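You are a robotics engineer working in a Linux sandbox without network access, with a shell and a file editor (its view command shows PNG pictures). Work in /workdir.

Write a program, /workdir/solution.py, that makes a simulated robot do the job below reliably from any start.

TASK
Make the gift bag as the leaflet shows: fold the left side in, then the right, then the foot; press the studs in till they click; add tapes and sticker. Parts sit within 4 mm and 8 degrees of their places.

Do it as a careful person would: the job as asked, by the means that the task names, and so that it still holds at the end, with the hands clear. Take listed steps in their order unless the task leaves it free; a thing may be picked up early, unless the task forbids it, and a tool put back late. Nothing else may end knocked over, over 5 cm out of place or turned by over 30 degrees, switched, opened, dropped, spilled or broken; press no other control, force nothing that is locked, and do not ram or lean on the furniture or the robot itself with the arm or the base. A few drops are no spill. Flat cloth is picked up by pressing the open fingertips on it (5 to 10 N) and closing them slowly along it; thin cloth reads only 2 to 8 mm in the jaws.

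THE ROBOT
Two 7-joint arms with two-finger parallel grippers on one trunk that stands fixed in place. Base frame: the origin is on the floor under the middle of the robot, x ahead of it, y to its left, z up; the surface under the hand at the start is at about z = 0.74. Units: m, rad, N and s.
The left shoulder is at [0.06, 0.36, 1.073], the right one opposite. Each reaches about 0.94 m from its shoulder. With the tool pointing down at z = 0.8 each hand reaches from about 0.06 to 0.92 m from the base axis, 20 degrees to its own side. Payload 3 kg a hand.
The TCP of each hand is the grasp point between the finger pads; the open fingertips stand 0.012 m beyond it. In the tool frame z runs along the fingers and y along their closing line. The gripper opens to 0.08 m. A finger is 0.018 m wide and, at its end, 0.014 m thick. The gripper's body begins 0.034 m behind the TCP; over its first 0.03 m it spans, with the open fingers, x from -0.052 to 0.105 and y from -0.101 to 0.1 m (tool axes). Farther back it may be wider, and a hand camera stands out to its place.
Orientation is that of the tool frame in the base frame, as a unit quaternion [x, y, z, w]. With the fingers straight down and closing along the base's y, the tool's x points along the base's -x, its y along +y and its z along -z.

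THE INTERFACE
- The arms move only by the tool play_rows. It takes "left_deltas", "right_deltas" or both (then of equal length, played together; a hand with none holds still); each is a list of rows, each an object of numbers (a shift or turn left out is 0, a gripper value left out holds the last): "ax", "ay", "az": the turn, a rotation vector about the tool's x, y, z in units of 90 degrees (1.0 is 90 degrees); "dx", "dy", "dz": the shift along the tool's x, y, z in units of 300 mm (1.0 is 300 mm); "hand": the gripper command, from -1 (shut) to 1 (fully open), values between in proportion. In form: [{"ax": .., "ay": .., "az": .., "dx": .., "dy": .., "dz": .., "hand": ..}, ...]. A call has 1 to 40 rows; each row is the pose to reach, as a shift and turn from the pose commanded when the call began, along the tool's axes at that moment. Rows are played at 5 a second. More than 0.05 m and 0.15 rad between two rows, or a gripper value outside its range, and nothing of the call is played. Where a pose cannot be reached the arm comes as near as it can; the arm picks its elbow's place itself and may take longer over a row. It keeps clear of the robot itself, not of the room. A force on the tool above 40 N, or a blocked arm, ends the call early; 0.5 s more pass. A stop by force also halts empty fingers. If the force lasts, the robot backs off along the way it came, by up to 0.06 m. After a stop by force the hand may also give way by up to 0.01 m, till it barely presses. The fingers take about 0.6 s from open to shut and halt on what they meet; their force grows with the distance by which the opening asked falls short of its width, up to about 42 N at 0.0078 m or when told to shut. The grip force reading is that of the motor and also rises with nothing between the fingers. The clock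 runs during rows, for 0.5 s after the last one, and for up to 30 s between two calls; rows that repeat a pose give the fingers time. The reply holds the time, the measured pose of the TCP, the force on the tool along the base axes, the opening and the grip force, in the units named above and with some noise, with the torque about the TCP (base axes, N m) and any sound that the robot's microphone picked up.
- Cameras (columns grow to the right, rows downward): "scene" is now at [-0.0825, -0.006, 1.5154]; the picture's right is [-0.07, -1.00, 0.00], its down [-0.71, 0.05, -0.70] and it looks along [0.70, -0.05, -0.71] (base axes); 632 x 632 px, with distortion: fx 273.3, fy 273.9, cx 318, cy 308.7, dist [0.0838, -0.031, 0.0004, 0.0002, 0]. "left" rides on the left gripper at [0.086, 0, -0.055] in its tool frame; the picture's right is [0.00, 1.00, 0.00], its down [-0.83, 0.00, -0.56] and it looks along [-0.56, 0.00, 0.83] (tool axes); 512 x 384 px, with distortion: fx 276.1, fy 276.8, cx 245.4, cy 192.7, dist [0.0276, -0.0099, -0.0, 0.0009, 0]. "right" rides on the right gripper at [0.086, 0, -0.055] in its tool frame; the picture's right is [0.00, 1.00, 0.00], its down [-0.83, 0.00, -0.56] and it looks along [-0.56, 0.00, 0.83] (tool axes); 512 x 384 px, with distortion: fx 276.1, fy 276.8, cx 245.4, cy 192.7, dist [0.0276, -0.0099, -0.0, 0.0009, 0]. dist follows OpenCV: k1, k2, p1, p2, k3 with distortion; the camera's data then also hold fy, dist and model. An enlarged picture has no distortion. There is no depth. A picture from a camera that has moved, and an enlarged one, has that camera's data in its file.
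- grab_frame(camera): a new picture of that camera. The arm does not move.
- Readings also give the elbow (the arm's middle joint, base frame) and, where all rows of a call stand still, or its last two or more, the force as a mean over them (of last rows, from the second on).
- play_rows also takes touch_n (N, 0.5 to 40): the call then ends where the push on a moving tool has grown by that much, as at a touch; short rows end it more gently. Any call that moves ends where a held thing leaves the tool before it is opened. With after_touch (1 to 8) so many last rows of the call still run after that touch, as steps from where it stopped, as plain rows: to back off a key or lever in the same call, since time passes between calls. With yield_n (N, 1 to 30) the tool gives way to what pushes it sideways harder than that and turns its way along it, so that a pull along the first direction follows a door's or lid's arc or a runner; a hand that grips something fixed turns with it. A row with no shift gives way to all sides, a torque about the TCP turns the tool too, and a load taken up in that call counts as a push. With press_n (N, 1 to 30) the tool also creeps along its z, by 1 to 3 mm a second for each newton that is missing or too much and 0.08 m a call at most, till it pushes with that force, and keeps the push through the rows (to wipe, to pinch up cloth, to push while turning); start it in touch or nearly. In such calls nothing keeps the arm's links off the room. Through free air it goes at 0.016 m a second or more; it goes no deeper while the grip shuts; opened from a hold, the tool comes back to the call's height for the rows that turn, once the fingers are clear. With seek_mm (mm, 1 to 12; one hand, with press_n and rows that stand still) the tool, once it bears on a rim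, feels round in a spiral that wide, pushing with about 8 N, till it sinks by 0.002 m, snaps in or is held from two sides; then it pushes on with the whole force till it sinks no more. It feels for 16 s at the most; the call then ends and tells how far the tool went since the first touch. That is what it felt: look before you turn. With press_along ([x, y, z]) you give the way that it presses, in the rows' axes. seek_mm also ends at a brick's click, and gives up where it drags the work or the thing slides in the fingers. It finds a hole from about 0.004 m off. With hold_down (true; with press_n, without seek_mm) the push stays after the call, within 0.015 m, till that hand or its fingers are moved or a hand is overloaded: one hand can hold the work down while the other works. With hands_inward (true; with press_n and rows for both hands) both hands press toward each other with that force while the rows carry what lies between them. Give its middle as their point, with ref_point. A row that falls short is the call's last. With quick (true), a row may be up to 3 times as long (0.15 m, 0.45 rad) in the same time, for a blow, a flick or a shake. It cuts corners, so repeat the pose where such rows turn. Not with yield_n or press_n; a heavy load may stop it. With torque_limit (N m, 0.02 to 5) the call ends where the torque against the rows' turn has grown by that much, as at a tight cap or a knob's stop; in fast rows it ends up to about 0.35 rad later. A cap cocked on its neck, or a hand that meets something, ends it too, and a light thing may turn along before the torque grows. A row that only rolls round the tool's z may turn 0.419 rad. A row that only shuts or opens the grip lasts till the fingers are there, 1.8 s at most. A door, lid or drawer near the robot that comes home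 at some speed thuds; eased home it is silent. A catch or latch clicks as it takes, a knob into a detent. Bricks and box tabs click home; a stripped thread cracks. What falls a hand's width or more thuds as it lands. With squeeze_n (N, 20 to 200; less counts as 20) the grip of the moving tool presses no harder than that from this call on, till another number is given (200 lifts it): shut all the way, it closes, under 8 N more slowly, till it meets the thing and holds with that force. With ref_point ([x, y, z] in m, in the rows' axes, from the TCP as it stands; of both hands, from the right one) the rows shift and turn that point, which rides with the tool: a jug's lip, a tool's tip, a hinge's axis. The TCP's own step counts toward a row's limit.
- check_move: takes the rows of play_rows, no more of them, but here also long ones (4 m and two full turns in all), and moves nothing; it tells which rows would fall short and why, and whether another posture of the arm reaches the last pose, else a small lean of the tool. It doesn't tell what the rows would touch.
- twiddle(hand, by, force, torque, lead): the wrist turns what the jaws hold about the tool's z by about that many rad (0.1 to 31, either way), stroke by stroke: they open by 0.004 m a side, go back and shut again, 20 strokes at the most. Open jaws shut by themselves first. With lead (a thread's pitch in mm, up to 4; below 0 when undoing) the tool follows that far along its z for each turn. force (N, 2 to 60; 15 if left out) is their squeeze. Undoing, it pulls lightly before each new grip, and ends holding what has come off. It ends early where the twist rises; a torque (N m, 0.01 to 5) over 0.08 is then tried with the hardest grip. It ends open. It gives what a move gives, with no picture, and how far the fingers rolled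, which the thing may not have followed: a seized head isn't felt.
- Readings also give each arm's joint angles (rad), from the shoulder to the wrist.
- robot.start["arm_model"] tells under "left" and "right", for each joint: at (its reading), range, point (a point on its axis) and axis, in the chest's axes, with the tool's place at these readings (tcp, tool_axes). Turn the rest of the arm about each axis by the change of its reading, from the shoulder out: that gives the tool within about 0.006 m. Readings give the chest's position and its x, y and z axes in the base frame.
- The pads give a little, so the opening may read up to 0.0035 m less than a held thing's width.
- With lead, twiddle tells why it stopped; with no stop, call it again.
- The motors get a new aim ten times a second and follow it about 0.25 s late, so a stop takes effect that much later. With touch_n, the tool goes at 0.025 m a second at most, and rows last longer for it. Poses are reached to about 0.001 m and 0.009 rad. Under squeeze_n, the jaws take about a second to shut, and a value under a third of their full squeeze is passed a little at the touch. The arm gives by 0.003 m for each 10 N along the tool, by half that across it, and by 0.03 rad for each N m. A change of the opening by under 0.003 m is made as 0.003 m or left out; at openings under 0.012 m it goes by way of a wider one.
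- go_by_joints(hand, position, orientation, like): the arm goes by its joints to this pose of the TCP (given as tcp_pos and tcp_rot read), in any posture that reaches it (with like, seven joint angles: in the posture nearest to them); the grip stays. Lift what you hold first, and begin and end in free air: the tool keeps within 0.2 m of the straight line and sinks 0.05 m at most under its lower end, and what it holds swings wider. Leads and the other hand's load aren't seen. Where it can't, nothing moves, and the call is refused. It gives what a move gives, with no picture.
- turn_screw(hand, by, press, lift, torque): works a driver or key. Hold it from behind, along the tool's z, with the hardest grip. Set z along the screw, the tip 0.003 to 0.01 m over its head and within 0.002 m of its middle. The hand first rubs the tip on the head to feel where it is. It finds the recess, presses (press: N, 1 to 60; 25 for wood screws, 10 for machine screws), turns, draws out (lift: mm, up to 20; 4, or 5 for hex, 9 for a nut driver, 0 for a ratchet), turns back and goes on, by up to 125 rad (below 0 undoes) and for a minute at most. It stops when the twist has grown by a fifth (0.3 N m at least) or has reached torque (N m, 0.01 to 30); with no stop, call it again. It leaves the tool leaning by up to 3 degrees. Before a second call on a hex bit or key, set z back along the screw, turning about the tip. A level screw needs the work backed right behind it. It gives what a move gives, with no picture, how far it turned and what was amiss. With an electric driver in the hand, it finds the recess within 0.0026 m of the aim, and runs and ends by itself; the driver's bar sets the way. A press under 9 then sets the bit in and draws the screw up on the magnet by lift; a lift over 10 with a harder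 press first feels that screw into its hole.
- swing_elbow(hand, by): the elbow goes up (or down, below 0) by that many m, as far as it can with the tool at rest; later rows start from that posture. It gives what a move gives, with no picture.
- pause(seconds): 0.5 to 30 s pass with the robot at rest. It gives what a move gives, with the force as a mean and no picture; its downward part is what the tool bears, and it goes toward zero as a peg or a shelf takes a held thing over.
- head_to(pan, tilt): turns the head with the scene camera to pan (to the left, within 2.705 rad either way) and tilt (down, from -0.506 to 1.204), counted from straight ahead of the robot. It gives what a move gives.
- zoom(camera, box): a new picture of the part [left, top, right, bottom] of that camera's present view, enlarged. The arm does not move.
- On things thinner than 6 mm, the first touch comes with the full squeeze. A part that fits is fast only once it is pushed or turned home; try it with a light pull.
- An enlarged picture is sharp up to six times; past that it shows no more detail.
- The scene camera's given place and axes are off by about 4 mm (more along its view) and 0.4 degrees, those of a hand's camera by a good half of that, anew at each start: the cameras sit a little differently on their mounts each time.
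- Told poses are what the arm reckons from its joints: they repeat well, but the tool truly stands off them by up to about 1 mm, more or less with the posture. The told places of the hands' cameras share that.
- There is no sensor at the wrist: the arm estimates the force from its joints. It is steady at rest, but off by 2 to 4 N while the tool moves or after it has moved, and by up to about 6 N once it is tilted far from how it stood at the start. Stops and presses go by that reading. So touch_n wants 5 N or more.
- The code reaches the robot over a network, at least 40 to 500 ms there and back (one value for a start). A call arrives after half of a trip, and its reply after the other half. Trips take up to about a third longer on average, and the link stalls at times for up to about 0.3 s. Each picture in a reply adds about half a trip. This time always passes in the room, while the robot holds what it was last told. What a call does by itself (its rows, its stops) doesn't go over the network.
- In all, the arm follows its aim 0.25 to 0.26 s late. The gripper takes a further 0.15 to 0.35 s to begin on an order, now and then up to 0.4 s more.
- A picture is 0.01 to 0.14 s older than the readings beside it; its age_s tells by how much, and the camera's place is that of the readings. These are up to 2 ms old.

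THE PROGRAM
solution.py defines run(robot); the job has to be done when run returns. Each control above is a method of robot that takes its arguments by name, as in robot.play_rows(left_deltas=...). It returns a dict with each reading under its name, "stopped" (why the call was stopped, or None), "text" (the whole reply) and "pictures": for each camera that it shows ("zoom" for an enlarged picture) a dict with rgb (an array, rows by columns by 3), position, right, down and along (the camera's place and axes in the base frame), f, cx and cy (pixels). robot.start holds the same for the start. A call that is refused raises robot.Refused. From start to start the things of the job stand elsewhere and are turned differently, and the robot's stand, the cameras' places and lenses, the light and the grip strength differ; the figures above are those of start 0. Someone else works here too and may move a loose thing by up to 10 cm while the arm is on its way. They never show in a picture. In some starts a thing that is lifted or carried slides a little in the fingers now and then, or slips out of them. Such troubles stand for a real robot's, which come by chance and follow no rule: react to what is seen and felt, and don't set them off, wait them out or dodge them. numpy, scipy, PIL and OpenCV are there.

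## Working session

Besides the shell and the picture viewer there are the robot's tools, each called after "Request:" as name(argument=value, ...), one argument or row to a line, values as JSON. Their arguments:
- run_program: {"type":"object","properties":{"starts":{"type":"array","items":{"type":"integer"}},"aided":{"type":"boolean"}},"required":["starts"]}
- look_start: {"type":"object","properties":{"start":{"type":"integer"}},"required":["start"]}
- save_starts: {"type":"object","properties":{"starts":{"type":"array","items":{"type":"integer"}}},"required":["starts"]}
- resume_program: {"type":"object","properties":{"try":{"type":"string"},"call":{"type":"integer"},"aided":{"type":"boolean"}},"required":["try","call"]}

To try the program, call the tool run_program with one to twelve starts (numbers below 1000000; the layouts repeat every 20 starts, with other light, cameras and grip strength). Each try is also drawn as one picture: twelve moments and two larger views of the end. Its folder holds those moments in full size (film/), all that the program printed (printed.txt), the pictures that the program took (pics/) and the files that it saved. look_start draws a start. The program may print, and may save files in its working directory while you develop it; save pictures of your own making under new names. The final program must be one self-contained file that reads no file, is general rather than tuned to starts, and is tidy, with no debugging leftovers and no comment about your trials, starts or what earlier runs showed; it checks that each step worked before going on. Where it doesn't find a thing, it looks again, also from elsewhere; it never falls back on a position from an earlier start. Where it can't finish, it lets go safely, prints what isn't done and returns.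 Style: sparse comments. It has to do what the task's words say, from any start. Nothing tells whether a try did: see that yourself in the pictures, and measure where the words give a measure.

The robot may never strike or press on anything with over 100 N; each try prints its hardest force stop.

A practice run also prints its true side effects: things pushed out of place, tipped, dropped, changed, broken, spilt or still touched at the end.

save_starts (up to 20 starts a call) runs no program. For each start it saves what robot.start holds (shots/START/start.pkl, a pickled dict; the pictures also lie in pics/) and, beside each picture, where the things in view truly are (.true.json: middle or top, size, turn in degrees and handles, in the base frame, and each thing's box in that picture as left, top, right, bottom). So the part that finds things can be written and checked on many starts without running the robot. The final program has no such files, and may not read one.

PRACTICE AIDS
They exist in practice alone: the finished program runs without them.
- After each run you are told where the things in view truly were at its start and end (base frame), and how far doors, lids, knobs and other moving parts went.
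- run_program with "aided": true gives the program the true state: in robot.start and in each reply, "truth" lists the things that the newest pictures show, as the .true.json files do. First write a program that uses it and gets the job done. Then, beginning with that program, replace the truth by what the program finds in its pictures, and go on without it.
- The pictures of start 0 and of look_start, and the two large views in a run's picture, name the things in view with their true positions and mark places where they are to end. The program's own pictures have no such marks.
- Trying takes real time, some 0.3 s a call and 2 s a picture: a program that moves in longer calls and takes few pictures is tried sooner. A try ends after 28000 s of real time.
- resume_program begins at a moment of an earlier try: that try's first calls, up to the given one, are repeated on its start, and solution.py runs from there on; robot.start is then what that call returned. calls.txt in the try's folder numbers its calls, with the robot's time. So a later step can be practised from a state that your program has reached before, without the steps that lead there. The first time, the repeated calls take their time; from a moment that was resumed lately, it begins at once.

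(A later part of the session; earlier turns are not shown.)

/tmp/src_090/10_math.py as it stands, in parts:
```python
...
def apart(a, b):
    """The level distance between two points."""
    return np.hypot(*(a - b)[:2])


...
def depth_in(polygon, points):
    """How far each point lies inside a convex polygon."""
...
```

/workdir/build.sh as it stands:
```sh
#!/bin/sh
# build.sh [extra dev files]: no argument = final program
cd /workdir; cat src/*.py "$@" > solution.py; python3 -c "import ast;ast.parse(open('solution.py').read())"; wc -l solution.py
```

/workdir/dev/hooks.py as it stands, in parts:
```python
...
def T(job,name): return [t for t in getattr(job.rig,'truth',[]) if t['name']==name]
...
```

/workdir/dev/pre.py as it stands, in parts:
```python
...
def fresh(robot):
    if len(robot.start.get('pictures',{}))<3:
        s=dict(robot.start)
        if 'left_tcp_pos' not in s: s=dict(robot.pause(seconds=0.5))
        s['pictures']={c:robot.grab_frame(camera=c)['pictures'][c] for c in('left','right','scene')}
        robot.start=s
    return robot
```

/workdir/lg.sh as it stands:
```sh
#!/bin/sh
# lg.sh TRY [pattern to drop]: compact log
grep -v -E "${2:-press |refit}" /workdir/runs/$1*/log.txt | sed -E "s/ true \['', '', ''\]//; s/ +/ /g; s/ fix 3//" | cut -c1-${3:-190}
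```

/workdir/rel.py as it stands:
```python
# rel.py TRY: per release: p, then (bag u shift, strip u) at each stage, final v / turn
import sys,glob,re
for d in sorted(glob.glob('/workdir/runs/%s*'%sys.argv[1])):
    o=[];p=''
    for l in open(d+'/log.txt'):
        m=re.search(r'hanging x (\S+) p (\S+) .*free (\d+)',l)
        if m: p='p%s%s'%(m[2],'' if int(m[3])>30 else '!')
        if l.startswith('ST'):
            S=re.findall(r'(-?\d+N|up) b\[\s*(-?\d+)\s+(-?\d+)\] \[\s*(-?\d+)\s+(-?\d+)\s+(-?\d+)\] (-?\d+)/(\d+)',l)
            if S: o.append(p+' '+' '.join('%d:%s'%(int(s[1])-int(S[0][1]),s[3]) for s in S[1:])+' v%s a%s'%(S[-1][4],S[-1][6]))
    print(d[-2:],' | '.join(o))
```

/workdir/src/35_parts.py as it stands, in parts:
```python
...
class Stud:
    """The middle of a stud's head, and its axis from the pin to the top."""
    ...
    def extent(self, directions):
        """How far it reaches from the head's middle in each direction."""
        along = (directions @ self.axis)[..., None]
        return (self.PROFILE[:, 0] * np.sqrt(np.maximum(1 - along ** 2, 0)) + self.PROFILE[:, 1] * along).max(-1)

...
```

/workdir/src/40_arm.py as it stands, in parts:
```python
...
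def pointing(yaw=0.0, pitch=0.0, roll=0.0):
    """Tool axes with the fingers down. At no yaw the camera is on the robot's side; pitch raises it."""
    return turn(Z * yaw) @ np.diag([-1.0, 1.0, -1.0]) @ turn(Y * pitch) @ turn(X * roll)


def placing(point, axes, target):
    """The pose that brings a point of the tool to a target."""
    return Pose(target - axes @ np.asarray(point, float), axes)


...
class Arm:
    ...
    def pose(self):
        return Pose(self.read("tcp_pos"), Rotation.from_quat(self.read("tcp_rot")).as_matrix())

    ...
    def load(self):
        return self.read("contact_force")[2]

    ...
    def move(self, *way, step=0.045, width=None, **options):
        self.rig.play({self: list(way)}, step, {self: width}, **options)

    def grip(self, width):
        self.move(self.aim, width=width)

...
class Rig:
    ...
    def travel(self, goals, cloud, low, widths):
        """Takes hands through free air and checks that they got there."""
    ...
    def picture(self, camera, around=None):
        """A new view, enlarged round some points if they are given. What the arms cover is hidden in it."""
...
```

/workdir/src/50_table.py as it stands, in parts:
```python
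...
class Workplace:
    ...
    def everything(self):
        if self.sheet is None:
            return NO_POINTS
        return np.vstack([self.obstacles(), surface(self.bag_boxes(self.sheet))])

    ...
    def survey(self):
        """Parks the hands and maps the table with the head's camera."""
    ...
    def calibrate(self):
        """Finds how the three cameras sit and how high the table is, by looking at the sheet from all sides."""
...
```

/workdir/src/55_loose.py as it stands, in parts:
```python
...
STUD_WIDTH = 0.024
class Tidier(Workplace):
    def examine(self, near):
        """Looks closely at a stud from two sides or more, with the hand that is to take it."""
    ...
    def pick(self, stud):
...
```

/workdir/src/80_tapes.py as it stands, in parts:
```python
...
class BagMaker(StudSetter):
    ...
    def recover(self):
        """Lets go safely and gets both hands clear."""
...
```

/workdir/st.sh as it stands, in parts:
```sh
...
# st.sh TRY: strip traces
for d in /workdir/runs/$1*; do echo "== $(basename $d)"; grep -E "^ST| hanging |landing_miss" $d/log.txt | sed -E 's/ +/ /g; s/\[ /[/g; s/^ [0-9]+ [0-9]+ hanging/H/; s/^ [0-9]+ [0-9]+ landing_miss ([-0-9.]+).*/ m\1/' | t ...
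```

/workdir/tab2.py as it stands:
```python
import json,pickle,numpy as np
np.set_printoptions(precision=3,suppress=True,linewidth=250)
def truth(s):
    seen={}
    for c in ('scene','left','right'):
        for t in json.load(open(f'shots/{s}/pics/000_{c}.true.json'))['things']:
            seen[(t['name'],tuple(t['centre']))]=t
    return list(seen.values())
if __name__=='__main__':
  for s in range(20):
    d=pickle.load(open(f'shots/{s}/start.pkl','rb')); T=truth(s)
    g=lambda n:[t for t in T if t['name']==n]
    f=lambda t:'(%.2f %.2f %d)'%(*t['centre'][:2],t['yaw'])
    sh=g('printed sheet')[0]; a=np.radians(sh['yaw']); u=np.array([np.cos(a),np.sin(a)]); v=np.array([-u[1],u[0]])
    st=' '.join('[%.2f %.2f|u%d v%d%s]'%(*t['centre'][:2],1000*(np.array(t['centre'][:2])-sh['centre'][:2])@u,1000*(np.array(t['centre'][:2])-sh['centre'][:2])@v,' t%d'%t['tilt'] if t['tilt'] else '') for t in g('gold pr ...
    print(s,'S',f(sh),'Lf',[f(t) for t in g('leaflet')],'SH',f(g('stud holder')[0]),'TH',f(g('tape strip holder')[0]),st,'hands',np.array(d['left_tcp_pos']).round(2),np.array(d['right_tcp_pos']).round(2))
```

```bash
cd /workdir && python3 rel.py 108; for s in 100 102; do echo == $s; cat runs/108_start$s/printed.txt | cut -c1-200; grep -n -B8 -A6 "left the tool" runs/108_start$s/log.txt | sed -E 's/ +/ /g' | cut -c1-220; done
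```

```text
00 
02 
83 
85 p1.9 -6:6 -7:9 -6:-1 -7:-1 v0 a0 | p0.7 0:3 0:7 1:-1 1:-1 v1 a0 | p2.5 0:3 4:5 6:0 5:0 v-1 a0
86 p1.9 0:4 1:8 2:0 2:-1 v-1 a0 | p1.3 -6:7 -8:8 -6:-2 -7:-2 v0 a0 | p3.7 1:4 6:3 7:0 7:-1 v1 a0
88 p2.5 -6:7 -8:9 -8:-2 -9:-2 v2 a0 | p2.8 -6:8 -6:9 -3:0 -4:0 v1 a0 | p2.5 0:5 3:6 5:2 4:2 v1 a0
90 p2.5 -5:8 -8:10 -12:-3 -12:-3 v-1 a1 | p2.8 -4:8 -5:11 -9:-13 -9:-36 v10 a172
91 p2.5 -6:8 -6:9 -5:-1 -6:-2 v-1 a0 | p1.6 -1:5 0:8 2:0 1:0 v-1 a1 | p3.4 -5:7 -2:8 0:0 -1:0 v-3 a0
92 p2.8 -6:8 -7:10 -8:0 -8:0 v1 a0 | p3.1 -3:7 -4:10 -9:0 -10:0 v0 a0 | p3.1 0:3 4:4 6:0 5:-1 v1 a0
97 p2.8 -6:8 -7:9 -5:-1 -6:-1 v1 a0 | p4.3 0:5 2:5 3:-1 2:0 v-1 a1 | p3.7 0:4 3:5 4:5 3:5 v1 a0
98 p2.5 -7:8 -6:9 -5:-1 -6:0 v2 a0 | p1.9 -5:6 -5:7 -3:-3 -4:-3 v2 a1 | p2.8 0:3 6:3 7:-1 5:-1 v1 a0
99 
== 100
folding the left side: the move stopped (stopped in row 7 (left hand): the held thing left the tool; the commanded pose is now the measured one)
setting stud 3: no loose stud is to be seen
setting stud 3: the stud isn't to be seen there
setting stud 3: no loose stud is to be seen
setting stud 3: no loose stud is to be seen
setting stud 3: no loose stud is to be seen
setting stud 3: no loose stud is to be seen
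Not done: setting stud 3; laying the first tape; smoothing the first tape; laying the second tape; smoothing the second tape; laying the sticker; smoothing the sticker; leaving the bag well on the tab
3- 19 31 calibrate S(0.708 0.085 -99) err [-0.4 0.6 0.4] 0.0 ang [20. 20. 32.] true ['19.7', '19.7', '32.0'] mounts {'left': [-0.53, -0.97, -0.97, -2.76, 1.89, 2.08], 'right': [0.42, -0.18, -3.71, -1.9, -5.45, 0.79], 'sc
4- 19 31 >attempt folding the left side
5- 22 37 survey S(0.707 0.084 -99) err [-1. 0.4 0.4] -0.0 ang [20. 20. 32.] true ['', '', ''] studs [[645, 159], [814, 302]] fix 3
6- 22 37 free_shift [-40. 20. 0.] cost 0.050 room -0.021
7- 22 37 free_shift [0. 0. 0.] cost 0.000 room 0.057
8- 26 47 examine at [645.3 160.7 750.4] tilt 0 az 0 err [0.3 0.7 0.4] true tilt 0
9- 26 47 grasp_plan yaw 0 pitch 0 at [0. 0. 8.] room 0.0091
10- 32 57 pick left w 0.0126
11: ! 33 [] stopped in row 7 (left hand): the held thing left the tool; the commanded pose is now the measured one
12- 33 60 >recover 
13- 36 63 survey S(0.707 0.084 -99) err [-1. 0.4 0.4] -0.0 ang [20. 20. 32.] true ['', '', ''] studs [[814, 302]] fix 3
14- 38 63 survey S(0.707 0.084 -99) err [-1. 0.3 0.4] -0.0 ang [20. 20. 32.] true ['', '', ''] studs [[814, 302]] fix 3
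15- 38 63 free_shift [-50. 0. 0.] cost 0.050 room -0.021
16- 38 63 free_shift [0. 0. 0.] cost 0.000 room 0.057
17- 38 63 free_shift [0. 0. 0.] cost 0.000 room 0.057
== 102
setting stud 1: the stud has gone
setting stud 1: the move stopped (stopped in row 11 (left hand): the held thing left the tool; the commanded pose is now the measured one)
setting stud 3: the move stopped (stopped in row 6 (left hand): the held thing left the tool; the commanded pose is now the measured one)
setting stud 3: no loose stud is to be seen
setting stud 3: no loose stud is to be seen
setting stud 3: no loose stud is to be seen
setting stud 3: no loose stud is to be seen
setting stud 3: no loose stud is to be seen
Not done: setting stud 3; laying the first tape; smoothing the first tape; laying the second tape; smoothing the second tape; laying the sticker; smoothing the sticker; leaving the bag well on the tab
51- 166 317 examine at [489.8 142.2 749. ] tilt 0 az 0 err [-0.2 0.2 0. ] true tilt 0
52- 166 317 grasp_plan yaw -38 pitch 0 at [0. 0. 8.] room 0.0106
53- 168 320 >recover 
54- 172 325 survey S(0.454 -0.057 -91) err [ 1.1 -0.1 0.1] -0.0 ang [180. 180. 166.] true ['', '', ''] studs [[565, 135], [438, 258], [520, 258]] fix 3
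55- 172 325 free_shift [0. 0. 0.] cost 0.000 room 0.028
56- 176 335 examine at [569.1 136.3 745. ] tilt 180 az 113 err [-0.9 0.3 0. ] true tilt 180
57- 176 335 grasp_plan yaw 7 pitch -15 at [-2.5 0. 10.8] room 0.0164
58- 182 347 pick left w 0.0126
59: ! 183 [] stopped in row 11 (left hand): the held thing left the tool; the commanded pose is now the measured one
60- 183 351 >recover 
61- 186 354 survey S(0.454 -0.057 -91) err [ 1.3 -0.1 0.1] -0.0 ang [180. 180. 166.] true ['', '', ''] studs [[602, 236], [440, 259], [520, 258]] fix 3
62- 186 354 free_shift [0. 0. 0.] cost 0.000 room 0.028
63- 190 364 examine at [439.9 259.9 749. ] tilt 0 az 0 err [-0.1 -0.1 0. ] true tilt 0
64- 190 364 grasp_plan yaw 0 pitch 0 at [0. 0. 8.] room 0.0183
65- 196 375 pick left w 0.0123
--
86- 258 489 set_aside [580. 260. 748.5] pitch 52
87- 262 496 examine at [579.8 262.9 748.1] tilt 33 az -93 err [-0.1 -0. 0.4] true tilt 33
88- 262 496 grasp_plan yaw 87 pitch 0 at [-2.5 0. 8. ] room 0.0417
89- 268 510 pick left w 0.0126
90- 273 520 set_aside [580. 260. 749.3] pitch 33
91- 277 528 examine at [579.2 259.7 749. ] tilt 0 az 0 err [-0.8 -0.3 0. ] true tilt 0
92- 277 528 grasp_plan yaw 0 pitch 0 at [0. 0. 8.] room 0.0388
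93- 283 539 pick left w 0.0123
94: ! 284 [] stopped in row 6 (left hand): the held thing left the tool; the commanded pose is now the measured one
95- 284 541 >recover 
96- 288 546 survey S(0.458 -0.055 -90) err [ 2.3 -0.2 0.1] 0.1 ang [180. 180. 165.] true ['', '', ''] studs [] fix 3
97- 288 546 free_shift [0. 0. 0.] cost 0.000 room 0.023
98- 290 546 survey S(0.458 -0.055 -90) err [ 2.3 -0.1 0.1] 0.1 ang [180. 180. 165.] true ['', '', ''] studs [] fix 3
99- 320 635 >recover 
100- 323 640 survey S(0.458 -0.055 -90) err [ 2.3 -0.2 0.1] 0.1 ang [180. 180. 165.] true ['', '', ''] studs [] fix 3
```

```bash
cd /workdir && ./lg.sh 108_start83 | head -50; echo; cat runs/108_start99/printed.txt | cut -c1-150;  ./lg.sh 108_start99 | tail -42
```

```text
 0 0 >attempt finding the sheet
 4 5 survey S(0.499 0.020 -109) err [8.5 5.4 0. ] 0.7 ang [19. 16. 29.] studs [[366, 361], [333, 168], [321, 265]]
 18 32 calibrate S(0.489 0.015 -110) err [-0.7 -0.2 0.2] 0.4 ang [20. 20. 32.] true ['19.7', '19.7', '32.0'] mounts {'left': [0.28, -0.6, 0.18, -0.39, -0.85, -0.34], 'right': [-1.77, -0.22, 
 18 32 >attempt folding the left side
 20 37 survey S(0.489 0.015 -110) err [-0.8 -0.3 0.2] 0.3 ang [20. 20. 32.] studs [[360, 355], [327, 163], [316, 260]]
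 20 37 free_shift [-60. 40. 0.] cost 0.072 room -0.018
 20 37 free_shift [-120. 70. 0.] cost 0.139 room -0.009
 20 37 free_shift [-40. -10. -0.] cost 0.281 room -0.018
 20 37 free_shift [-60. 40. 0.] cost 0.072 room -0.018
 20 37 free_shift [-60. 40. 0.] cost 0.072 room -0.018
 20 37 free_shift [-40. -10. -0.] cost 0.281 room -0.018
 20 37 free_shift [-60. 40. 0.] cost 0.119 room -0.018
 24 50 examine at [326.5 165.1 749.2] tilt 0 az 0 err [-0.5 0.1 0.2] true tilt 0
 24 50 grasp_plan yaw 0 pitch 0 at [0. 0. 8.] room 0.0283
 30 60 pick left w 0.0126
 35 70 set_aside [420. 360. 749.5] pitch 0
 37 72 survey S(0.489 0.015 -110) err [-0.8 -0.3 0.2] 0.3 ang [20. 20. 32.] studs [[360, 355], [315, 260], [420, 358]]
 37 72 free_shift [-60. 40. 0.] cost 0.118 room -0.018
 37 72 free_shift [-60. 40. 0.] cost 0.072 room -0.018
 37 72 >drag [-60. 40. 0.]
 48 94 survey S(0.433 0.056 -109) err [-0.4 -0.1 0.1] -0.6 ang [19. 20. 32.] studs [[360, 355], [315, 260], [420, 358]]
 48 94 free_shift [ 0. -10. 0.] cost 0.054 room 0.017
 55 110 survey S(0.406 0.086 -90) err [ 0.3 -0.3 0.1] 0.1 ang [18. 20. 32.] true ['18.0', '', ''] studs [[361, 356], [420, 360], [320, 265]]
 55 110 >fold 0
 61 124 >recover 
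 64 129 survey S(0.406 0.086 -90) err [ 0.3 -0.2 0.1] 0.1 ang [18. 20. 32.] true ['18.0', '', ''] studs [[360, 355], [420, 358], [320, 265]]
 66 129 survey S(0.406 0.086 -90) err [ 0.3 -0.2 0.1] 0.1 ang [18. 20. 32.] true ['18.0', '', ''] studs [[361, 355], [420, 359], [317, 265]]
 66 129 >fold 0
 72 145 >recover 
 76 156 survey S(0.406 0.086 -90) err [ 0.4 -0.2 0.1] 0.1 ang [18. 20. 32.] true ['18.0', '', ''] studs [[361, 355], [420, 358], [320, 265]]
 78 156 survey S(0.406 0.086 -90) err [ 0.4 -0.2 0.1] 0.1 ang [18. 20. 32.] true ['18.0', '', ''] studs [[361, 356], [420, 358], [317, 265]]
 78 156 >fold 0
 84 171 >recover 
 88 179 survey S(0.406 0.086 -90) err [ 0.4 -0.3 0.1] 0.1 ang [18. 20. 31.] true ['18.0', '', ''] studs [[360, 355], [420, 358], [317, 265]]
 90 179 survey S(0.406 0.086 -90) err [ 0.4 -0.2 0.1] 0.1 ang [18. 20. 31.] true ['18.0', '', ''] studs [[361, 355], [420, 358], [320, 265]]
 90 179 >fold 0
 97 195 >recover 
 102 204 survey S(0.406 0.086 -90) err [ 0.4 -0.2 0.1] 0.1 ang [18. 20. 31.] true ['18.0', '', ''] studs [[361, 356], [420, 358], [317, 265]]
 104 204 survey S(0.406 0.086 -90) err [ 0.4 -0.2 0.1] 0.1 ang [18. 20. 31.] true ['18.0', '', ''] studs [[361, 355], [420, 358], [317, 265]]
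 104 204 >fold 0
 111 221 >recover 
 116 229 survey S(0.406 0.086 -90) err [ 0.4 -0.3 0.1] 0.1 ang [18. 20. 31.] true ['18.0', '', ''] studs [[360, 355], [420, 358], [317, 265]]
 118 229 survey S(0.406 0.086 -90) err [ 0.4 -0.2 0.1] 0.1 ang [18. 20. 31.] true ['18.0', '', ''] studs [[361, 355], [420, 358], [320, 265]]
 118 229 >fold 0
 124 245 >attempt getting clear
 124 245 >recover 

setting stud 2: the fingers missed the stud
setting stud 3: the stud isn't to be seen there
setting stud 3: no loose stud is to be seen
setting stud 3: no loose stud is to be seen
setting stud 3: no loose stud is to be seen
setting stud 3: no loose stud is to be seen
setting stud 3: no loose stud is to be seen
Not done: setting stud 3; laying the first tape; smoothing the first tape; laying the second tape; smoothing the second tape; laying the sticker; smoo
 265 431 free_shift [0. 0. 0.] cost 0.000 room 0.035
 269 440 examine at [648.7 192. 746.8] tilt 92 az 134 err [ 0.1 0.5 -0.1] true tilt 92
 269 440 grasp_plan yaw -46 pitch 0 at [-2.5 -0. 8. ] room 0.0262
 275 448 pick left w 0.0125
 280 460 set_aside [700. 260. 748.3] pitch 52
 284 467 examine at [698.8 261.8 747.8] tilt 33 az -100 err [ 0. -0.1 0.1] true tilt 33
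 284 467 grasp_plan yaw 80 pitch 0 at [-2.5 -0. 8. ] room 0.0221
 290 478 pick left w 0.0128
 295 486 set_aside [700. 260. 749.1] pitch 33
 299 493 examine at [699.3 260.4 748.8] tilt 0 az 0 err [-0.7 0.4 -0.2] true tilt 0
 299 493 grasp_plan yaw 0 pitch 0 at [0. 0. 8.] room 0.0371
 305 502 pick left w 0.0125
 ! 312 ['heard: snap'] None
 313 512 push_home True
 315 515 >attempt setting stud 3
 315 515 free_shift [0. 0. 0.] cost 0.000 room 0.034
 319 521 examine at [639.1 259.7 746.8] tilt 92 az -3 err [ 0.1 -0.2 -0.1] true tilt 92
 319 521 grasp_plan yaw -183 pitch 0 at [-2.5 0. 8. ] room 0.0370
 325 531 pick left w 0.0128
 330 546 set_aside [640. 260. 748.3] pitch 52
 332 549 >recover 
 335 552 survey S(0.484 -0.063 -88) err [ 2.2 -1. -0.3] -0.3 ang [180. 180. 164.] studs []
 335 552 free_shift [0. 0. 0.] cost 0.000 room 0.035
 337 552 survey S(0.484 -0.063 -88) err [ 2.2 -1. -0.3] -0.3 ang [180. 180. 164.] studs []
 367 630 >recover 
 370 635 survey S(0.484 -0.063 -88) err [ 2.1 -1.1 -0.3] -0.3 ang [180. 180. 164.] studs []
 370 635 free_shift [0. 0. 0.] cost 0.000 room 0.035
 372 635 survey S(0.484 -0.063 -88) err [ 2.2 -1. -0.3] -0.3 ang [180. 180. 164.] studs []
 402 712 >recover 
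 406 718 survey S(0.484 -0.063 -88) err [ 2.2 -1.1 -0.3] -0.3 ang [180. 180. 164.] studs []
 406 718 free_shift [0. 0. 0.] cost 0.000 room 0.034
 408 718 survey S(0.484 -0.063 -88) err [ 2.2 -1. -0.3] -0.3 ang [180. 180. 164.] studs []
 439 795 >recover 
 442 800 survey S(0.484 -0.063 -88) err [ 2.1 -1. -0.3] -0.3 ang [180. 180. 164.] studs []
 442 800 free_shift [0. 0. 0.] cost 0.000 room 0.035
 444 800 survey S(0.484 -0.063 -88) err [ 2.2 -1. -0.3] -0.3 ang [180. 180. 164.] studs []
 474 876 >recover 
 477 881 survey S(0.484 -0.063 -88) err [ 2.2 -1. -0.3] -0.3 ang [180. 180. 165.] studs []
 477 881 free_shift [0. 0. 0.] cost 0.000 room 0.035
 479 881 survey S(0.484 -0.063 -88) err [ 2.2 -1. -0.3] -0.3 ang [180. 180. 165.] studs []
 509 957 >attempt getting clear
 509 957 >recover 
```

```bash
cd /workdir && cat runs/108_start83/printed.txt | cut -c1-200; sed -n 55,80p runs/108_start83/calls.txt | cut -c1-200; ls runs/108_start83/pics | sed -n 14,40p
```

```text
folding the left side: the stud isn't to be seen there
folding the left side: the stud isn't to be seen there
folding the left side: the stud isn't to be seen there
folding the left side: the stud isn't to be seen there
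folding the left side: the stud isn't to be seen there
folding the left side: the stud isn't to be seen there
Not done: folding the left side; folding the right side; folding the foot; setting stud 1; setting stud 2; setting stud 3; laying the first tape; smoothing the first tape; laying the second tape; smoo
55 111.5 s zoom
56 116.8 s play_rows
57 117.0 s zoom
58 120.3 s play_rows
59 120.5 s zoom
60 123.5 s play_rows
61 123.8 s zoom
62 128.6 s play_rows
63 128.8 s zoom
64 130.7 s zoom
65 131.0 s zoom
66 132.9 s zoom
67 138.0 s play_rows
68 138.2 s zoom
69 141.4 s play_rows
70 141.6 s zoom
71 144.7 s play_rows
72 144.9 s zoom
73 149.8 s play_rows
74 155.7 s go_by_joints
75 156.0 s zoom
76 157.7 s zoom
77 158.1 s zoom
78 159.8 s zoom
79 164.7 s play_rows
80 164.9 s zoom
008_left.png
010_left.json
010_left.png
013_left.json
013_left.png
017_right.json
017_right.png
019_right.json
019_right.png
022_right.json
022_right.png
025_zoom.json
025_zoom.png
028_zoom.json
028_zoom.png
030_zoom.json
030_zoom.png
033_left.json
033_left.png
047_zoom.json
047_zoom.png
050_right.json
050_right.png
061_zoom.json
061_zoom.png
069_zoom.json
069_zoom.png
```

```bash
cd /workdir && for d in runs/*; do if [ -f $d/printed.txt ] && grep -q "left the tool" $d/printed.txt; then echo $d $(grep -c "left the tool" $d/printed.txt) $(grep "left the tool" $d/printed.txt | cut -c1-22 | tr '\n' ';'); fi; done; sed -n 28,36p runs/108_start100/calls.txt | cut -c1-300; sed -n 180,186p runs/108_start102/calls.txt | cut -c1-300
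```

```text
runs/052_start46 1 getting clear: the mov;
runs/108_start100 1 folding the left side:;
runs/108_start102 2 setting stud 1: the mo;setting stud 3: the mo;
28 51.1 s grab_frame
29 52.3 s play_rows
30 54.2 s play_rows
31 55.5 s play_rows
32 57.2 s play_rows
33 60.2 s play_rows
34 63.0 s play_rows
35 63.2 s zoom
36 65.4 s zoom
180 343.4 s play_rows
181 344.8 s play_rows
182 346.7 s play_rows
183 350.7 s play_rows
184 354.1 s play_rows
185 354.5 s zoom
186 356.6 s zoom
```

```bash
cd /workdir && ls runs/108_start100/pics | head -40 | tr '\n' ' '; ls runs/108_start83/pics | tr '\n' ' '; cat mont.py; cat dev/seek.py; cat dev/pre.py
```

```text
000_left.json 000_left.png 000_right.json 000_right.png 000_scene.json 000_scene.png 003_scene.json 003_scene.png 004_zoom.json 004_zoom.png 005_zoom.json 005_zoom.png 006_zoom.json 006_zoom.png 009_left.json 009_left.png 011_left.json 011_left.png 014_left.json 014_left.png 018_right.json 018_right.png 020_right.json 020_right.png 023_right.json 023_right.png 026_zoom.json 026_zoom.png 027_zoom.json 027_zoom.png 030_zoom.json 030_zoom.png 032_zoom.json 032_zoom.png 035_left.json 035_left.png 044_zoom.json 044_zoom.png 045_zoom.json 045_zoom.png 000_left.json 000_left.png 000_right.json 000_right.png 000_scene.json 000_scene.png 003_scene.json 003_scene.png 004_zoom.json 004_zoom.png 005_zoom.json 005_zoom.png 008_left.json 008_left.png 010_left.json 010_left.png 013_left.json 013_left.png 017_right.json 017_right.png 019_right.json 019_right.png 022_right.json 022_right.png 025_zoom.json 025_zoom.png 028_zoom.json 028_zoom.png 030_zoom.json 030_zoom.png 033_left.json 033_left.png 047_zoom.json 047_zoom.png 050_right.json 050_right.png 061_zoom.json 061_zoom.png 069_zoom.json 069_zoom.png 070_zoom.json 070_zoom.png 073_zoom.json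 073_zoom.png 075_zoom.json 075_zoom.png 078_zoom.json 078_zoom.png 080_zoom.json 080_zoom.png 081_zoom.json 081_zoom.png 083_zoom.json 083_zoom.png 084_zoom.json 084_zoom.png 087_zoom.json 087_zoom.png 089_zoom.json 089_zoom.png 091_zoom.json 091_zoom.png 095_zoom.json 095_zoom.png 096_zoom.json 096_zoom.png 098_zoom.json 098_zoom.png 099_zoom.json 099_zoom.png 101_zoom.json 101_zoom.png 104_zoom.json 104_zoom.png 106_zoom.json 106_zoom.png 110_zoom.json 110_zoom.png 111_zoom.json 111_zoom.png 112_zoom.json 112_zoom.png 113_zoom.json 113_zoom.png 115_zoom.json 115_zoom.png 119_zoom.json 119_zoom.png 121_zoom.json 121_zoom.png 126_zoom.json 126_zoom.png 127_zoom.json 127_zoom.png 128_zoom.json 128_zoom.png 129_zoom.json 129_zoom.png 133_zoom.json 133_zoom.png 135_zoom.json 135_zoom.png 137_zoom.json 137_zoom.png 142_zoom.json 142_zoom.png 143_zoom.json 143_zoom.png 144_zoom.json 144_zoom.png 145_zoom.json 145_zoom.png 148_zoom.json 148_zoom.png 150_zoom.json 150_zoom.png 152_zoom.json 152_zoom.png import sys,cv2,numpy as np
def mont(files,out,cols=2,w=None):
    ims=[cv2.imread(f) if isinstance(f,str) else f for f in files]
    if w: ims=[cv2.resize(i,(w,int(i.shape[0]*w/i.shape[1])),interpolation=cv2.INTER_AREA if w<i.shape[1] else cv2.INTER_CUBIC) for i in ims]
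    H=max(i.shape[0] for i in ims);W=max(i.shape[1] for i in ims)
    rows=(len(ims)+cols-1)//cols
    o=np.zeros((rows*H,cols*W,3),np.uint8)
    for k,i in enumerate(ims):
        o[k//cols*H:k//cols*H+i.shape[0],k%cols*W:k%cols*W+i.shape[1]]=i
    cv2.imwrite(out,o)
if __name__=='__main__':
    mont(sys.argv[4:],sys.argv[1],int(sys.argv[2]),int(sys.argv[3]) or None)
def run(robot):
    j=restore(robot); arm=j.left; arm.aim=arm.pose
    for k in range(5):
        arm.move(arm.aim+arm.aim.axes[:,2]*0.003); print(np.round(arm.pose.at*1e3,1),arm.read('contact_force'),arm.read('wrist_torque'),arm.width)
        if np.linalg.norm(arm.read('contact_force'))>12: break
    j.rig.picture('left'); print([(t['centre'],t['tilt']) for t in T(j,'gold press stud')]); j.rig.picture('scene',square(arm.pose.at,0.16)); arm.lift()

# ---- dev: make a resumed start look like a fresh one
def fresh(robot):
    if len(robot.start.get('pictures',{}))<3:
        s=dict(robot.start)
        if 'left_tcp_pos' not in s: s=dict(robot.pause(seconds=0.5))
        s['pictures']={c:robot.grab_frame(camera=c)['pictures'][c] for c in('left','right','scene')}
        robot.start=s
    return robot
```

```bash
cd /workdir && P=runs/108_start83/pics; Q=runs/108_start100/pics; python3 mont.py /tmp/a.png 3 420 $P/061_zoom.png $P/069_zoom.png $P/070_zoom.png $P/073_zoom.png $P/075_zoom.png $Q/035_left.png $Q/027_zoom.png $Q/044_zoom.png $Q/045_zoom.png
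```

```text
(no output)
```

View /tmp/a.png

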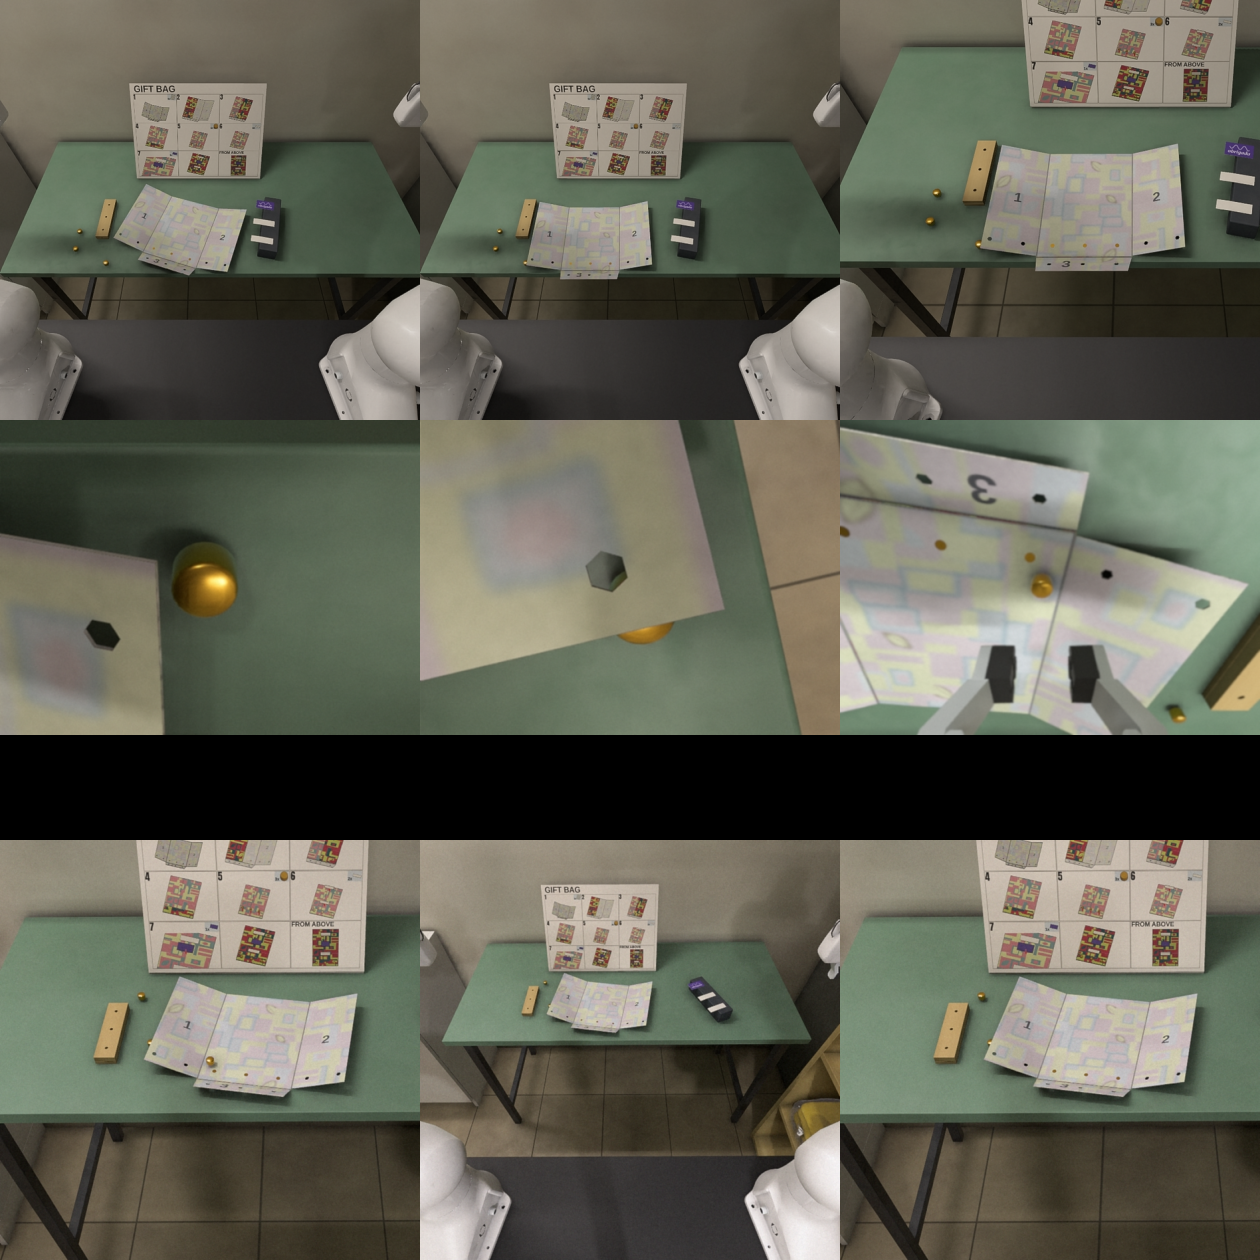

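```bash
cd /workdir && cat > dev/where.py <<'E'
def run(robot):
    robot=fresh(robot); j=BagMaker(robot); arm=j.left
    print(np.round(arm.pose.at*1e3,1),arm.width)
    for k in range(4):
        for c in('left','scene','right'):
            j.rig.picture(c); print(k,c,[(t['centre'],t['tilt']) for t in T(j,'gold press stud')])
        if k==0: arm.move(arm.aim+Z*0.1,width=0.08)
        else: robot.pause(seconds=5)
E
./build.sh dev/hooks.py dev/pre.py dev/where.py
```

```text
1739 solution.py
```

Request:
resume_program(
  try="108_start100",
  call=33,
  aided=true,
)

```text
start 100: the program ran to its end; ended at 83 s after 19 calls; force stops 0; side effects: none; picture: runs/109_start100/film.png
truly, at the start (base frame, m): printed sheet middle [0.708, 0.084, 0.74], turned -99.0 degrees; white tape strip middle [0.639, -0.302, 0.785], turned -66.0 degrees; white tape strip middle [0.694, -0.278, 0.785], turned -66.0 degrees; purple sticker middle [0.753, -0.25, 0.786], turned -66.0 degrees; gold press stud middle [0.689, 0.266, 0.747], turned 38.0 degrees; gold press stud middle [0.815, 0.303, 0.747], turned 67.0 degrees; gold press stud middle [0.645, 0.16, 0.748], turned -151.0 degrees; stud holder middle [0.718, 0.34, 0.748], turned -90.0 degrees; tape strip holder middle [0.707, -0.294, 0.762], turned -66.0 degrees; printed sheet right flap middle [0.69, -0.039, 0.756], turned to 19.7 degrees (shut 180.0, open 0.0); printed sheet left flap middle [0.728, 0.206, 0.756], turned to 19.7 degrees (shut 180.0, open 0.0); printed sheet foot flap middle [0.581, 0.104, 0.751], turned to 32.0 degrees (shut 180.0, open 0.0)
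truly, at the end (base frame, m): printed sheet middle [0.708, 0.084, 0.74], turned -99.0 degrees; white tape strip middle [0.639, -0.302, 0.785], turned -66.0 degrees; white tape strip middle [0.694, -0.278, 0.785], turned -66.0 degrees; purple sticker middle [0.753, -0.25, 0.786], turned -66.0 degrees; gold press stud middle [0.689, 0.266, 0.747], turned 38.0 degrees; gold press stud middle [0.815, 0.303, 0.747], turned 67.0 degrees; stud holder middle [0.718, 0.34, 0.748], turned -90.0 degrees; printed sheet left flap middle [0.728, 0.206, 0.756], turned to 19.7 degrees (shut 180.0, open 0.0); printed sheet foot flap middle [0.581, 0.104, 0.751], turned to 32.0 degrees (shut 180.0, open 0.0); bagged purple dress middle [0.304, -0.764, 0.845], turned 90.0 degrees
truly, parts that move: printed sheet right flap turns from 180 (shut) to 0 (open) degrees: 19.7 at the start, 19.7 to 19.7 on the way, 19.7 at the end; printed sheet left flap turns from 180 (shut) to 0 (open) degrees: 19.7 at the start, 19.7 to 19.7 on the way, 19.7 at the end; printed sheet foot flap turns from 180 (shut) to 0 (open) degrees: 32 at the start, 32 to 32 on the way, 32 at the end
[640.8 380.6 841. ] 0.0
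0 left [([0.689, 0.266, 0.747], 0), ([0.815, 0.303, 0.747], 0)]
0 scene [([0.689, 0.266, 0.747], 0), ([0.815, 0.303, 0.747], 0)]
0 right [([0.689, 0.266, 0.747], 0), ([0.815, 0.303, 0.747], 0)]
1 left [([0.689, 0.266, 0.747], 0), ([0.815, 0.303, 0.747], 0)]
1 scene [([0.689, 0.266, 0.747], 0), ([0.815, 0.303, 0.747], 0)]
1 right [([0.689, 0.266, 0.747], 0), ([0.815, 0.303, 0.747], 0)]
2 left [([0.689, 0.266, 0.747], 0), ([0.815, 0.303, 0.747], 0)]
2 scene [([0.689, 0.266, 0.747], 0), ([0.815, 0.303, 0.747], 0)]
2 right [([0.689, 0.266, 0.747], 0), ([0.815, 0.303, 0.747], 0)]
3 left [([0.689, 0.266, 0.747], 0), ([0.815, 0.303, 0.747], 0)]
3 scene [([0.689, 0.266, 0.747], 0), ([0.815, 0.303, 0.747], 0)]
3 right [([0.689, 0.266, 0.747], 0), ([0.815, 0.303, 0.747], 0)]
```

```bash
cd /workdir && P=runs/109_start100/pics; ls $P | grep png | tr '\n' ' '; python3 mont.py /tmp/a.png 2 600 $(ls $P/*left.png | sed -n '2,3p') $(ls $P/*scene.png | sed -n '3p'); python3 - <<'E'
import json,glob
for f in sorted(glob.glob('/workdir/runs/108_start100/pics/0[34]*left.json')): print(f,json.load(open(f)))
E
```

```text
043_left.png 044_right.png 045_scene.png 046_left.png 047_scene.png 048_right.png 050_left.png 051_scene.png 052_right.png 055_left.png 056_scene.png 057_right.png 060_left.png 061_scene.png 062_right.png /workdir/runs/108_start100/pics/035_left.json {'position': [0.5598, 0.1611, 0.8686], 'right': [-0.0006, 1.0, -0.0019], 'down': [0.8282, 0.0016, 0.5603], 'along': [0.5603, -0.0013, -0.8282], 'f': 276.1, 'cx': 245.4, 'cy': 192.7, 'fy': 276.8, 'dist': [0.0276, -0.0099, -0.0, 0.0009, 0], 'model': 'radial', 'age_s': 0.047}
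```

View /tmp/a.png

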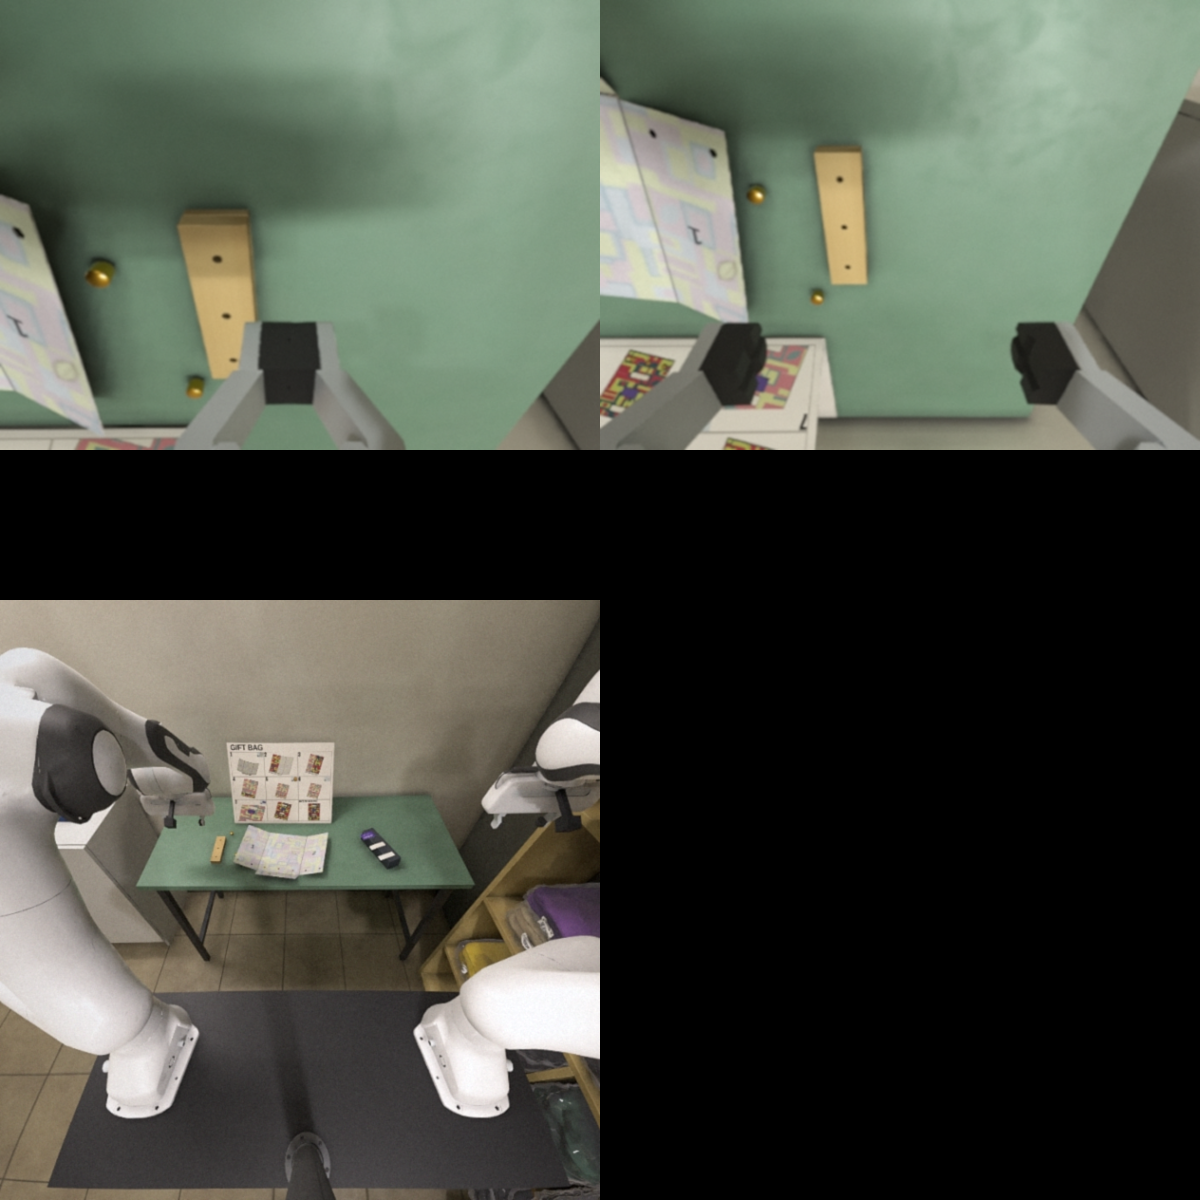

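```bash
cd /workdir && cat dev/putcyc.py; python3 tab2.py 2>/dev/null | cut -c1-170 | head -24
```

```text
def cycles(robot,table,n):
    j=BagMaker(robot); a=j.left; rng=np.random.default_rng(1); j.calibrate(); j.survey()
    name,h,sq,where=min(table,key=lambda r:apart(np.r_[r[0],0],j.sheet.centre))[1:]
    log('VAR',name); k=0; H=T(j,'stud holder')[0]; hc=np.array(H['centre']); hd=heading(rad(H['yaw']+90))
    def near():
        j.rig.picture('left'); t=[t for t in T(j,'gold press stud') if apart(np.array(t['centre']),a.pose.at)<0.02]
        return t[0] if t else None
    while j.studs and k<n:
        j.pick(j.examine(j.studs[0]))
        if where=='table':
            c=j.set_aside(); j.studs.pop(); z=0.749
        else:
            c=hc+hd*(0.0 if where=='hole' else -0.022); z=0.761 if where=='hole' else 0.765; c[2]=z
            p=placing(j.held.centre,pointing(),c); j.travel(a,p+Z*0.03); a.move(p+Z*0.006,step=0.01); f=a.load; a.move(p+Z*0.0005,step=0.002); log('VAR force',a.load-f); a.grip(STUD_WIDTH); j.held=None
        t=near(); log('VAR first',t)
        while k<n and t and t['tilt']<12 and t['centre'][2]>0.744:
            c=np.r_[t['centre'][:2],z] if where!='hole' else c; lost=False
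            for i in range(6):
                a.move(placing((0,0,0.008),pointing(),c),step=0.012); a.move(a.aim,width=0.0,squeeze_n=sq)
                if not 0.01<a.width<0.016: lost=True; a.grip(STUD_WIDTH); break
                put=placing((0,0,0.008),pointing(),c+Z*(h+rng.uniform(-.0003,.0003)))
                a.move(put+Z*0.004,put,step=0.003); f=a.load; a.grip(STUD_WIDTH); k+=1
            t=near(); log('VAR',k,'LOST' if lost else '',t and (t['centre'],t['tilt']),'f %.1f'%(f-a.load))
        a.move(a.aim+Z*0.06)
0 S (0.71 0.08 -99) Lf [] SH (0.72 0.34 -90) TH (0.71 -0.29 -66) [0.69 0.27|u-176 v-47] [0.81 0.30|u-233 v71] [0.65 0.16|u-65 v-74] hands [0.49 0.31 1.05] [ 0.63 -0.2   1
1 S (0.48 -0.09 -92) Lf ['(0.72 -0.07 -90)'] SH (0.47 0.19 -90) TH (0.52 -0.38 -90) [0.47 -0.03|u-59 v-15] hands [0.64 0.19 0.98] [ 0.5  -0.32  1.04]
2 S (0.43 -0.11 -109) Lf ['(0.69 -0.10 -92)'] SH (0.42 0.19 -90) TH (0.41 -0.45 -74) [0.49 0.14|u-258 v-22] [0.44 -0.09|u-19 v5] [0.52 -0.06|u-75 v73] hands [0.48 0.07 1.
3 S (0.49 0.01 -109) Lf ['(0.74 0.01 -90)'] SH (0.47 0.29 -90) TH (0.43 -0.20 -102) [0.32 0.26|u-176 v-245] [0.36 0.36|u-281 v-234] [0.33 0.17|u-88 v-202] hands [0.61 0.3
4 S (0.56 0.04 -88) Lf ['(0.83 -0.00 -90)'] SH (0.57 0.29 -90) TH (0.51 -0.35 -120) [0.48 0.32|u-274 v-68] [0.64 0.35|u-305 v91] [0.66 0.23|u-187 v105] hands [0.47 0.23 1
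5 S (0.41 0.03 -110) Lf ['(0.68 0.12 -92)'] SH (0.42 0.29 -90) TH (0.41 -0.34 -121)  hands [0.6  0.26 0.98] [ 0.65 -0.18  1.03]
6 S (0.46 -0.04 -64) Lf ['(0.73 -0.04 -89)'] SH (0.47 0.24 -90) TH (0.53 -0.39 -124) [0.59 0.28|u-227 v262] [0.42 -0.04|u-7 v-31] hands [0.63 0.24 1.05] [ 0.52 -0.27  1.0
7 S (0.40 0.01 -73) Lf ['(0.68 0.01 -90)'] SH (0.42 0.29 -90) TH (0.47 -0.26 -95)  hands [0.6  0.34 1.03] [ 0.68 -0.15  1.04]
8 S (0.71 0.03 85) Lf [] SH (0.72 0.24 -90) TH (0.67 -0.38 -129) [0.77 0.33|u304 v-25] [0.83 0.28|u266 v-93] [0.84 0.24|u226 v-102] hands [0.54 0.23 1.07] [ 0.63 -0.19  0
9 S (0.41 -0.03 -89) Lf ['(0.68 0.04 -86)'] SH (0.42 0.29 -90) TH (0.50 -0.35 -104) [0.46 -0.02|u-7 v44] [0.46 0.03|u-55 v45] [0.33 0.32|u-347 v-77] hands [0.55 0.18 1.  
10 S (0.39 0.00 -97) Lf ['(0.68 0.04 -91)'] SH (0.42 0.29 -90) TH (0.43 -0.33 -98) [0.48 0.33|u-339 v48] hands [0.51 0.29 0.99] [ 0.57 -0.24  1.01]
11 S (0.47 -0.10 -102) Lf ['(0.72 0.02 -90)'] SH (0.47 0.24 -90) TH (0.41 -0.40 -84) [0.59 0.29|u-407 v44] [0.58 0.21|u-325 v50] [0.34 0.10|u-168 v-159] hands [0.59 0.26 
12 S (0.52 -0.02 -78) Lf ['(0.78 0.00 -89)'] SH (0.52 0.24 -90) TH (0.46 -0.39 -58) [0.42 0.16|u-190 v-55] [0.58 -0.01|u3 v67] [0.47 0.28|u-303 v17] hands [0.59 0.27 1.03
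13 S (0.43 -0.10 -98) Lf ['(0.73 -0.13 -91)'] SH (0.45 0.20 -126) TH (0.47 -0.44 -126) [0.59 -0.09|u-30 v162] [0.59 -0.13|u11 v162] hands [0.58 0.13 1.02] [ 0.46 -0.3   1
14 S (0.64 0.01 -91) Lf ['(0.93 -0.01 -92)'] SH (0.67 0.29 -90) TH (0.62 -0.33 -95) [0.73 0.14|u-131 v97 t19] [0.53 0.27|u-260 v-111] [0.58 0.28|u-265 v-58] hands [0.55 0
15 S (0.39 0.08 -95) Lf ['(0.65 0.04 -86)'] SH (0.42 0.29 -90) TH (0.39 -0.28 -56) [0.39 0.35|u-273 v-25] [0.44 0.12|u-49 v46] [0.53 0.31|u-241 v111] hands [0.45 0.39 1.0
16 S (0.39 -0.03 -93) Lf ['(0.68 -0.01 -91)'] SH (0.42 0.24 -90) TH (0.40 -0.27 -89) [0.52 0.24|u-267 v116] [0.56 -0.03|u-4 v160] hands [0.49 0.19 1.05] [ 0.51 -0.21  1.0
17 S (0.40 -0.14 76) Lf ['(0.67 -0.03 -88)'] SH (0.42 0.19 -90) TH (0.53 -0.44 -104) [0.51 0.17|u332 v-33] [0.43 0.23|u372 v65] [0.36 0.27|u390 v134] hands [0.54 0.1  0.9
18 S (0.51 0.01 -90) Lf ['(0.74 -0.03 -88)'] SH (0.47 0.24 -90) TH (0.53 -0.32 -93) [0.32 0.22|u-218 v-189] [0.53 0.30|u-297 v20] [0.55 0.07|u-64 v39] hands [0.56 0.21 1.
19 S (0.52 -0.19 -81) Lf ['(0.78 -0.13 -91)'] SH (0.52 0.19 -90) TH (0.60 -0.44 -66) [0.52 -0.11|u-71 v10 t180] [0.58 0.01|u-181 v86] hands [0.6  0.04 0.99] [ 0.46 -0.45 
```

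```bash
cd /workdir && cat > dev/drop.py <<'E'
def run(robot):
    j=BagMaker(robot); j.calibrate(); j.survey(); rng=np.random.default_rng(int(robot.start['left_tcp_pos'][0]*1e4)+int(robot.start['pictures']['scene']['rgb'].sum())%1000)
    out=[]; H=[0.01,0.02,0.03,0.01,0.02,0.03,0.045,0.02,0.03,0.045,0.06,0.03,0.045,0.06,0.045,0.06,0.09,0.06,0.09,0.09]
    for h in H:
        try:
            j.survey()
            if not j.studs: break
            st=j.examine(min(j.studs,key=lambda p:abs(p[1]-0.3)+abs(p[0]-0.5))); j.pick(st); a=j.picker; held=j.held
            cloud=j.everything(); axes=pointing()
            spot=max((np.array([x,y,0.74]) for x,y in product(np.arange(0.42,0.7,0.02),np.arange(0.2,0.45,0.02))),key=lambda s:min(np.hypot(*(cloud-s)[:,:2].T).min(),depth_in(j.table,s)-0.05))
            tilt=np.degrees(Stud(Z,axes@held.axis).tilt)
            p=placing(held.centre,axes,spot+Z*(h+Stud(Z,axes@held.axis).extent(-Z)))
            j.travel(a,p+Z*0.02,low=0.05); a.move(p); a.grip(STUD_WIDTH); j.held=None; robot.pause(seconds=1.5); a.move(a.aim+Z*0.12)
            j.rig.picture(a.side); t=[t for t in T(j,'gold press stud') if all(apart(np.array(t['centre']),q)>0.012 for q in j.studs)]
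            out.append('h%.1f t%.0f>%s'%(h*100,tilt,'LOST' if not t else '%d@%.0f%s'%(t[0]['tilt'],1e3*apart(np.array(t[0]['centre']),spot),'SUNK' if t[0]['centre'][2]<0.74 else '')))
        except Trouble as e:
            out.append(str(e)[:25]); j.recover()
    print(' | '.join(out))
E
./build.sh dev/hooks.py dev/drop.py
```

```text
1740 solution.py
```

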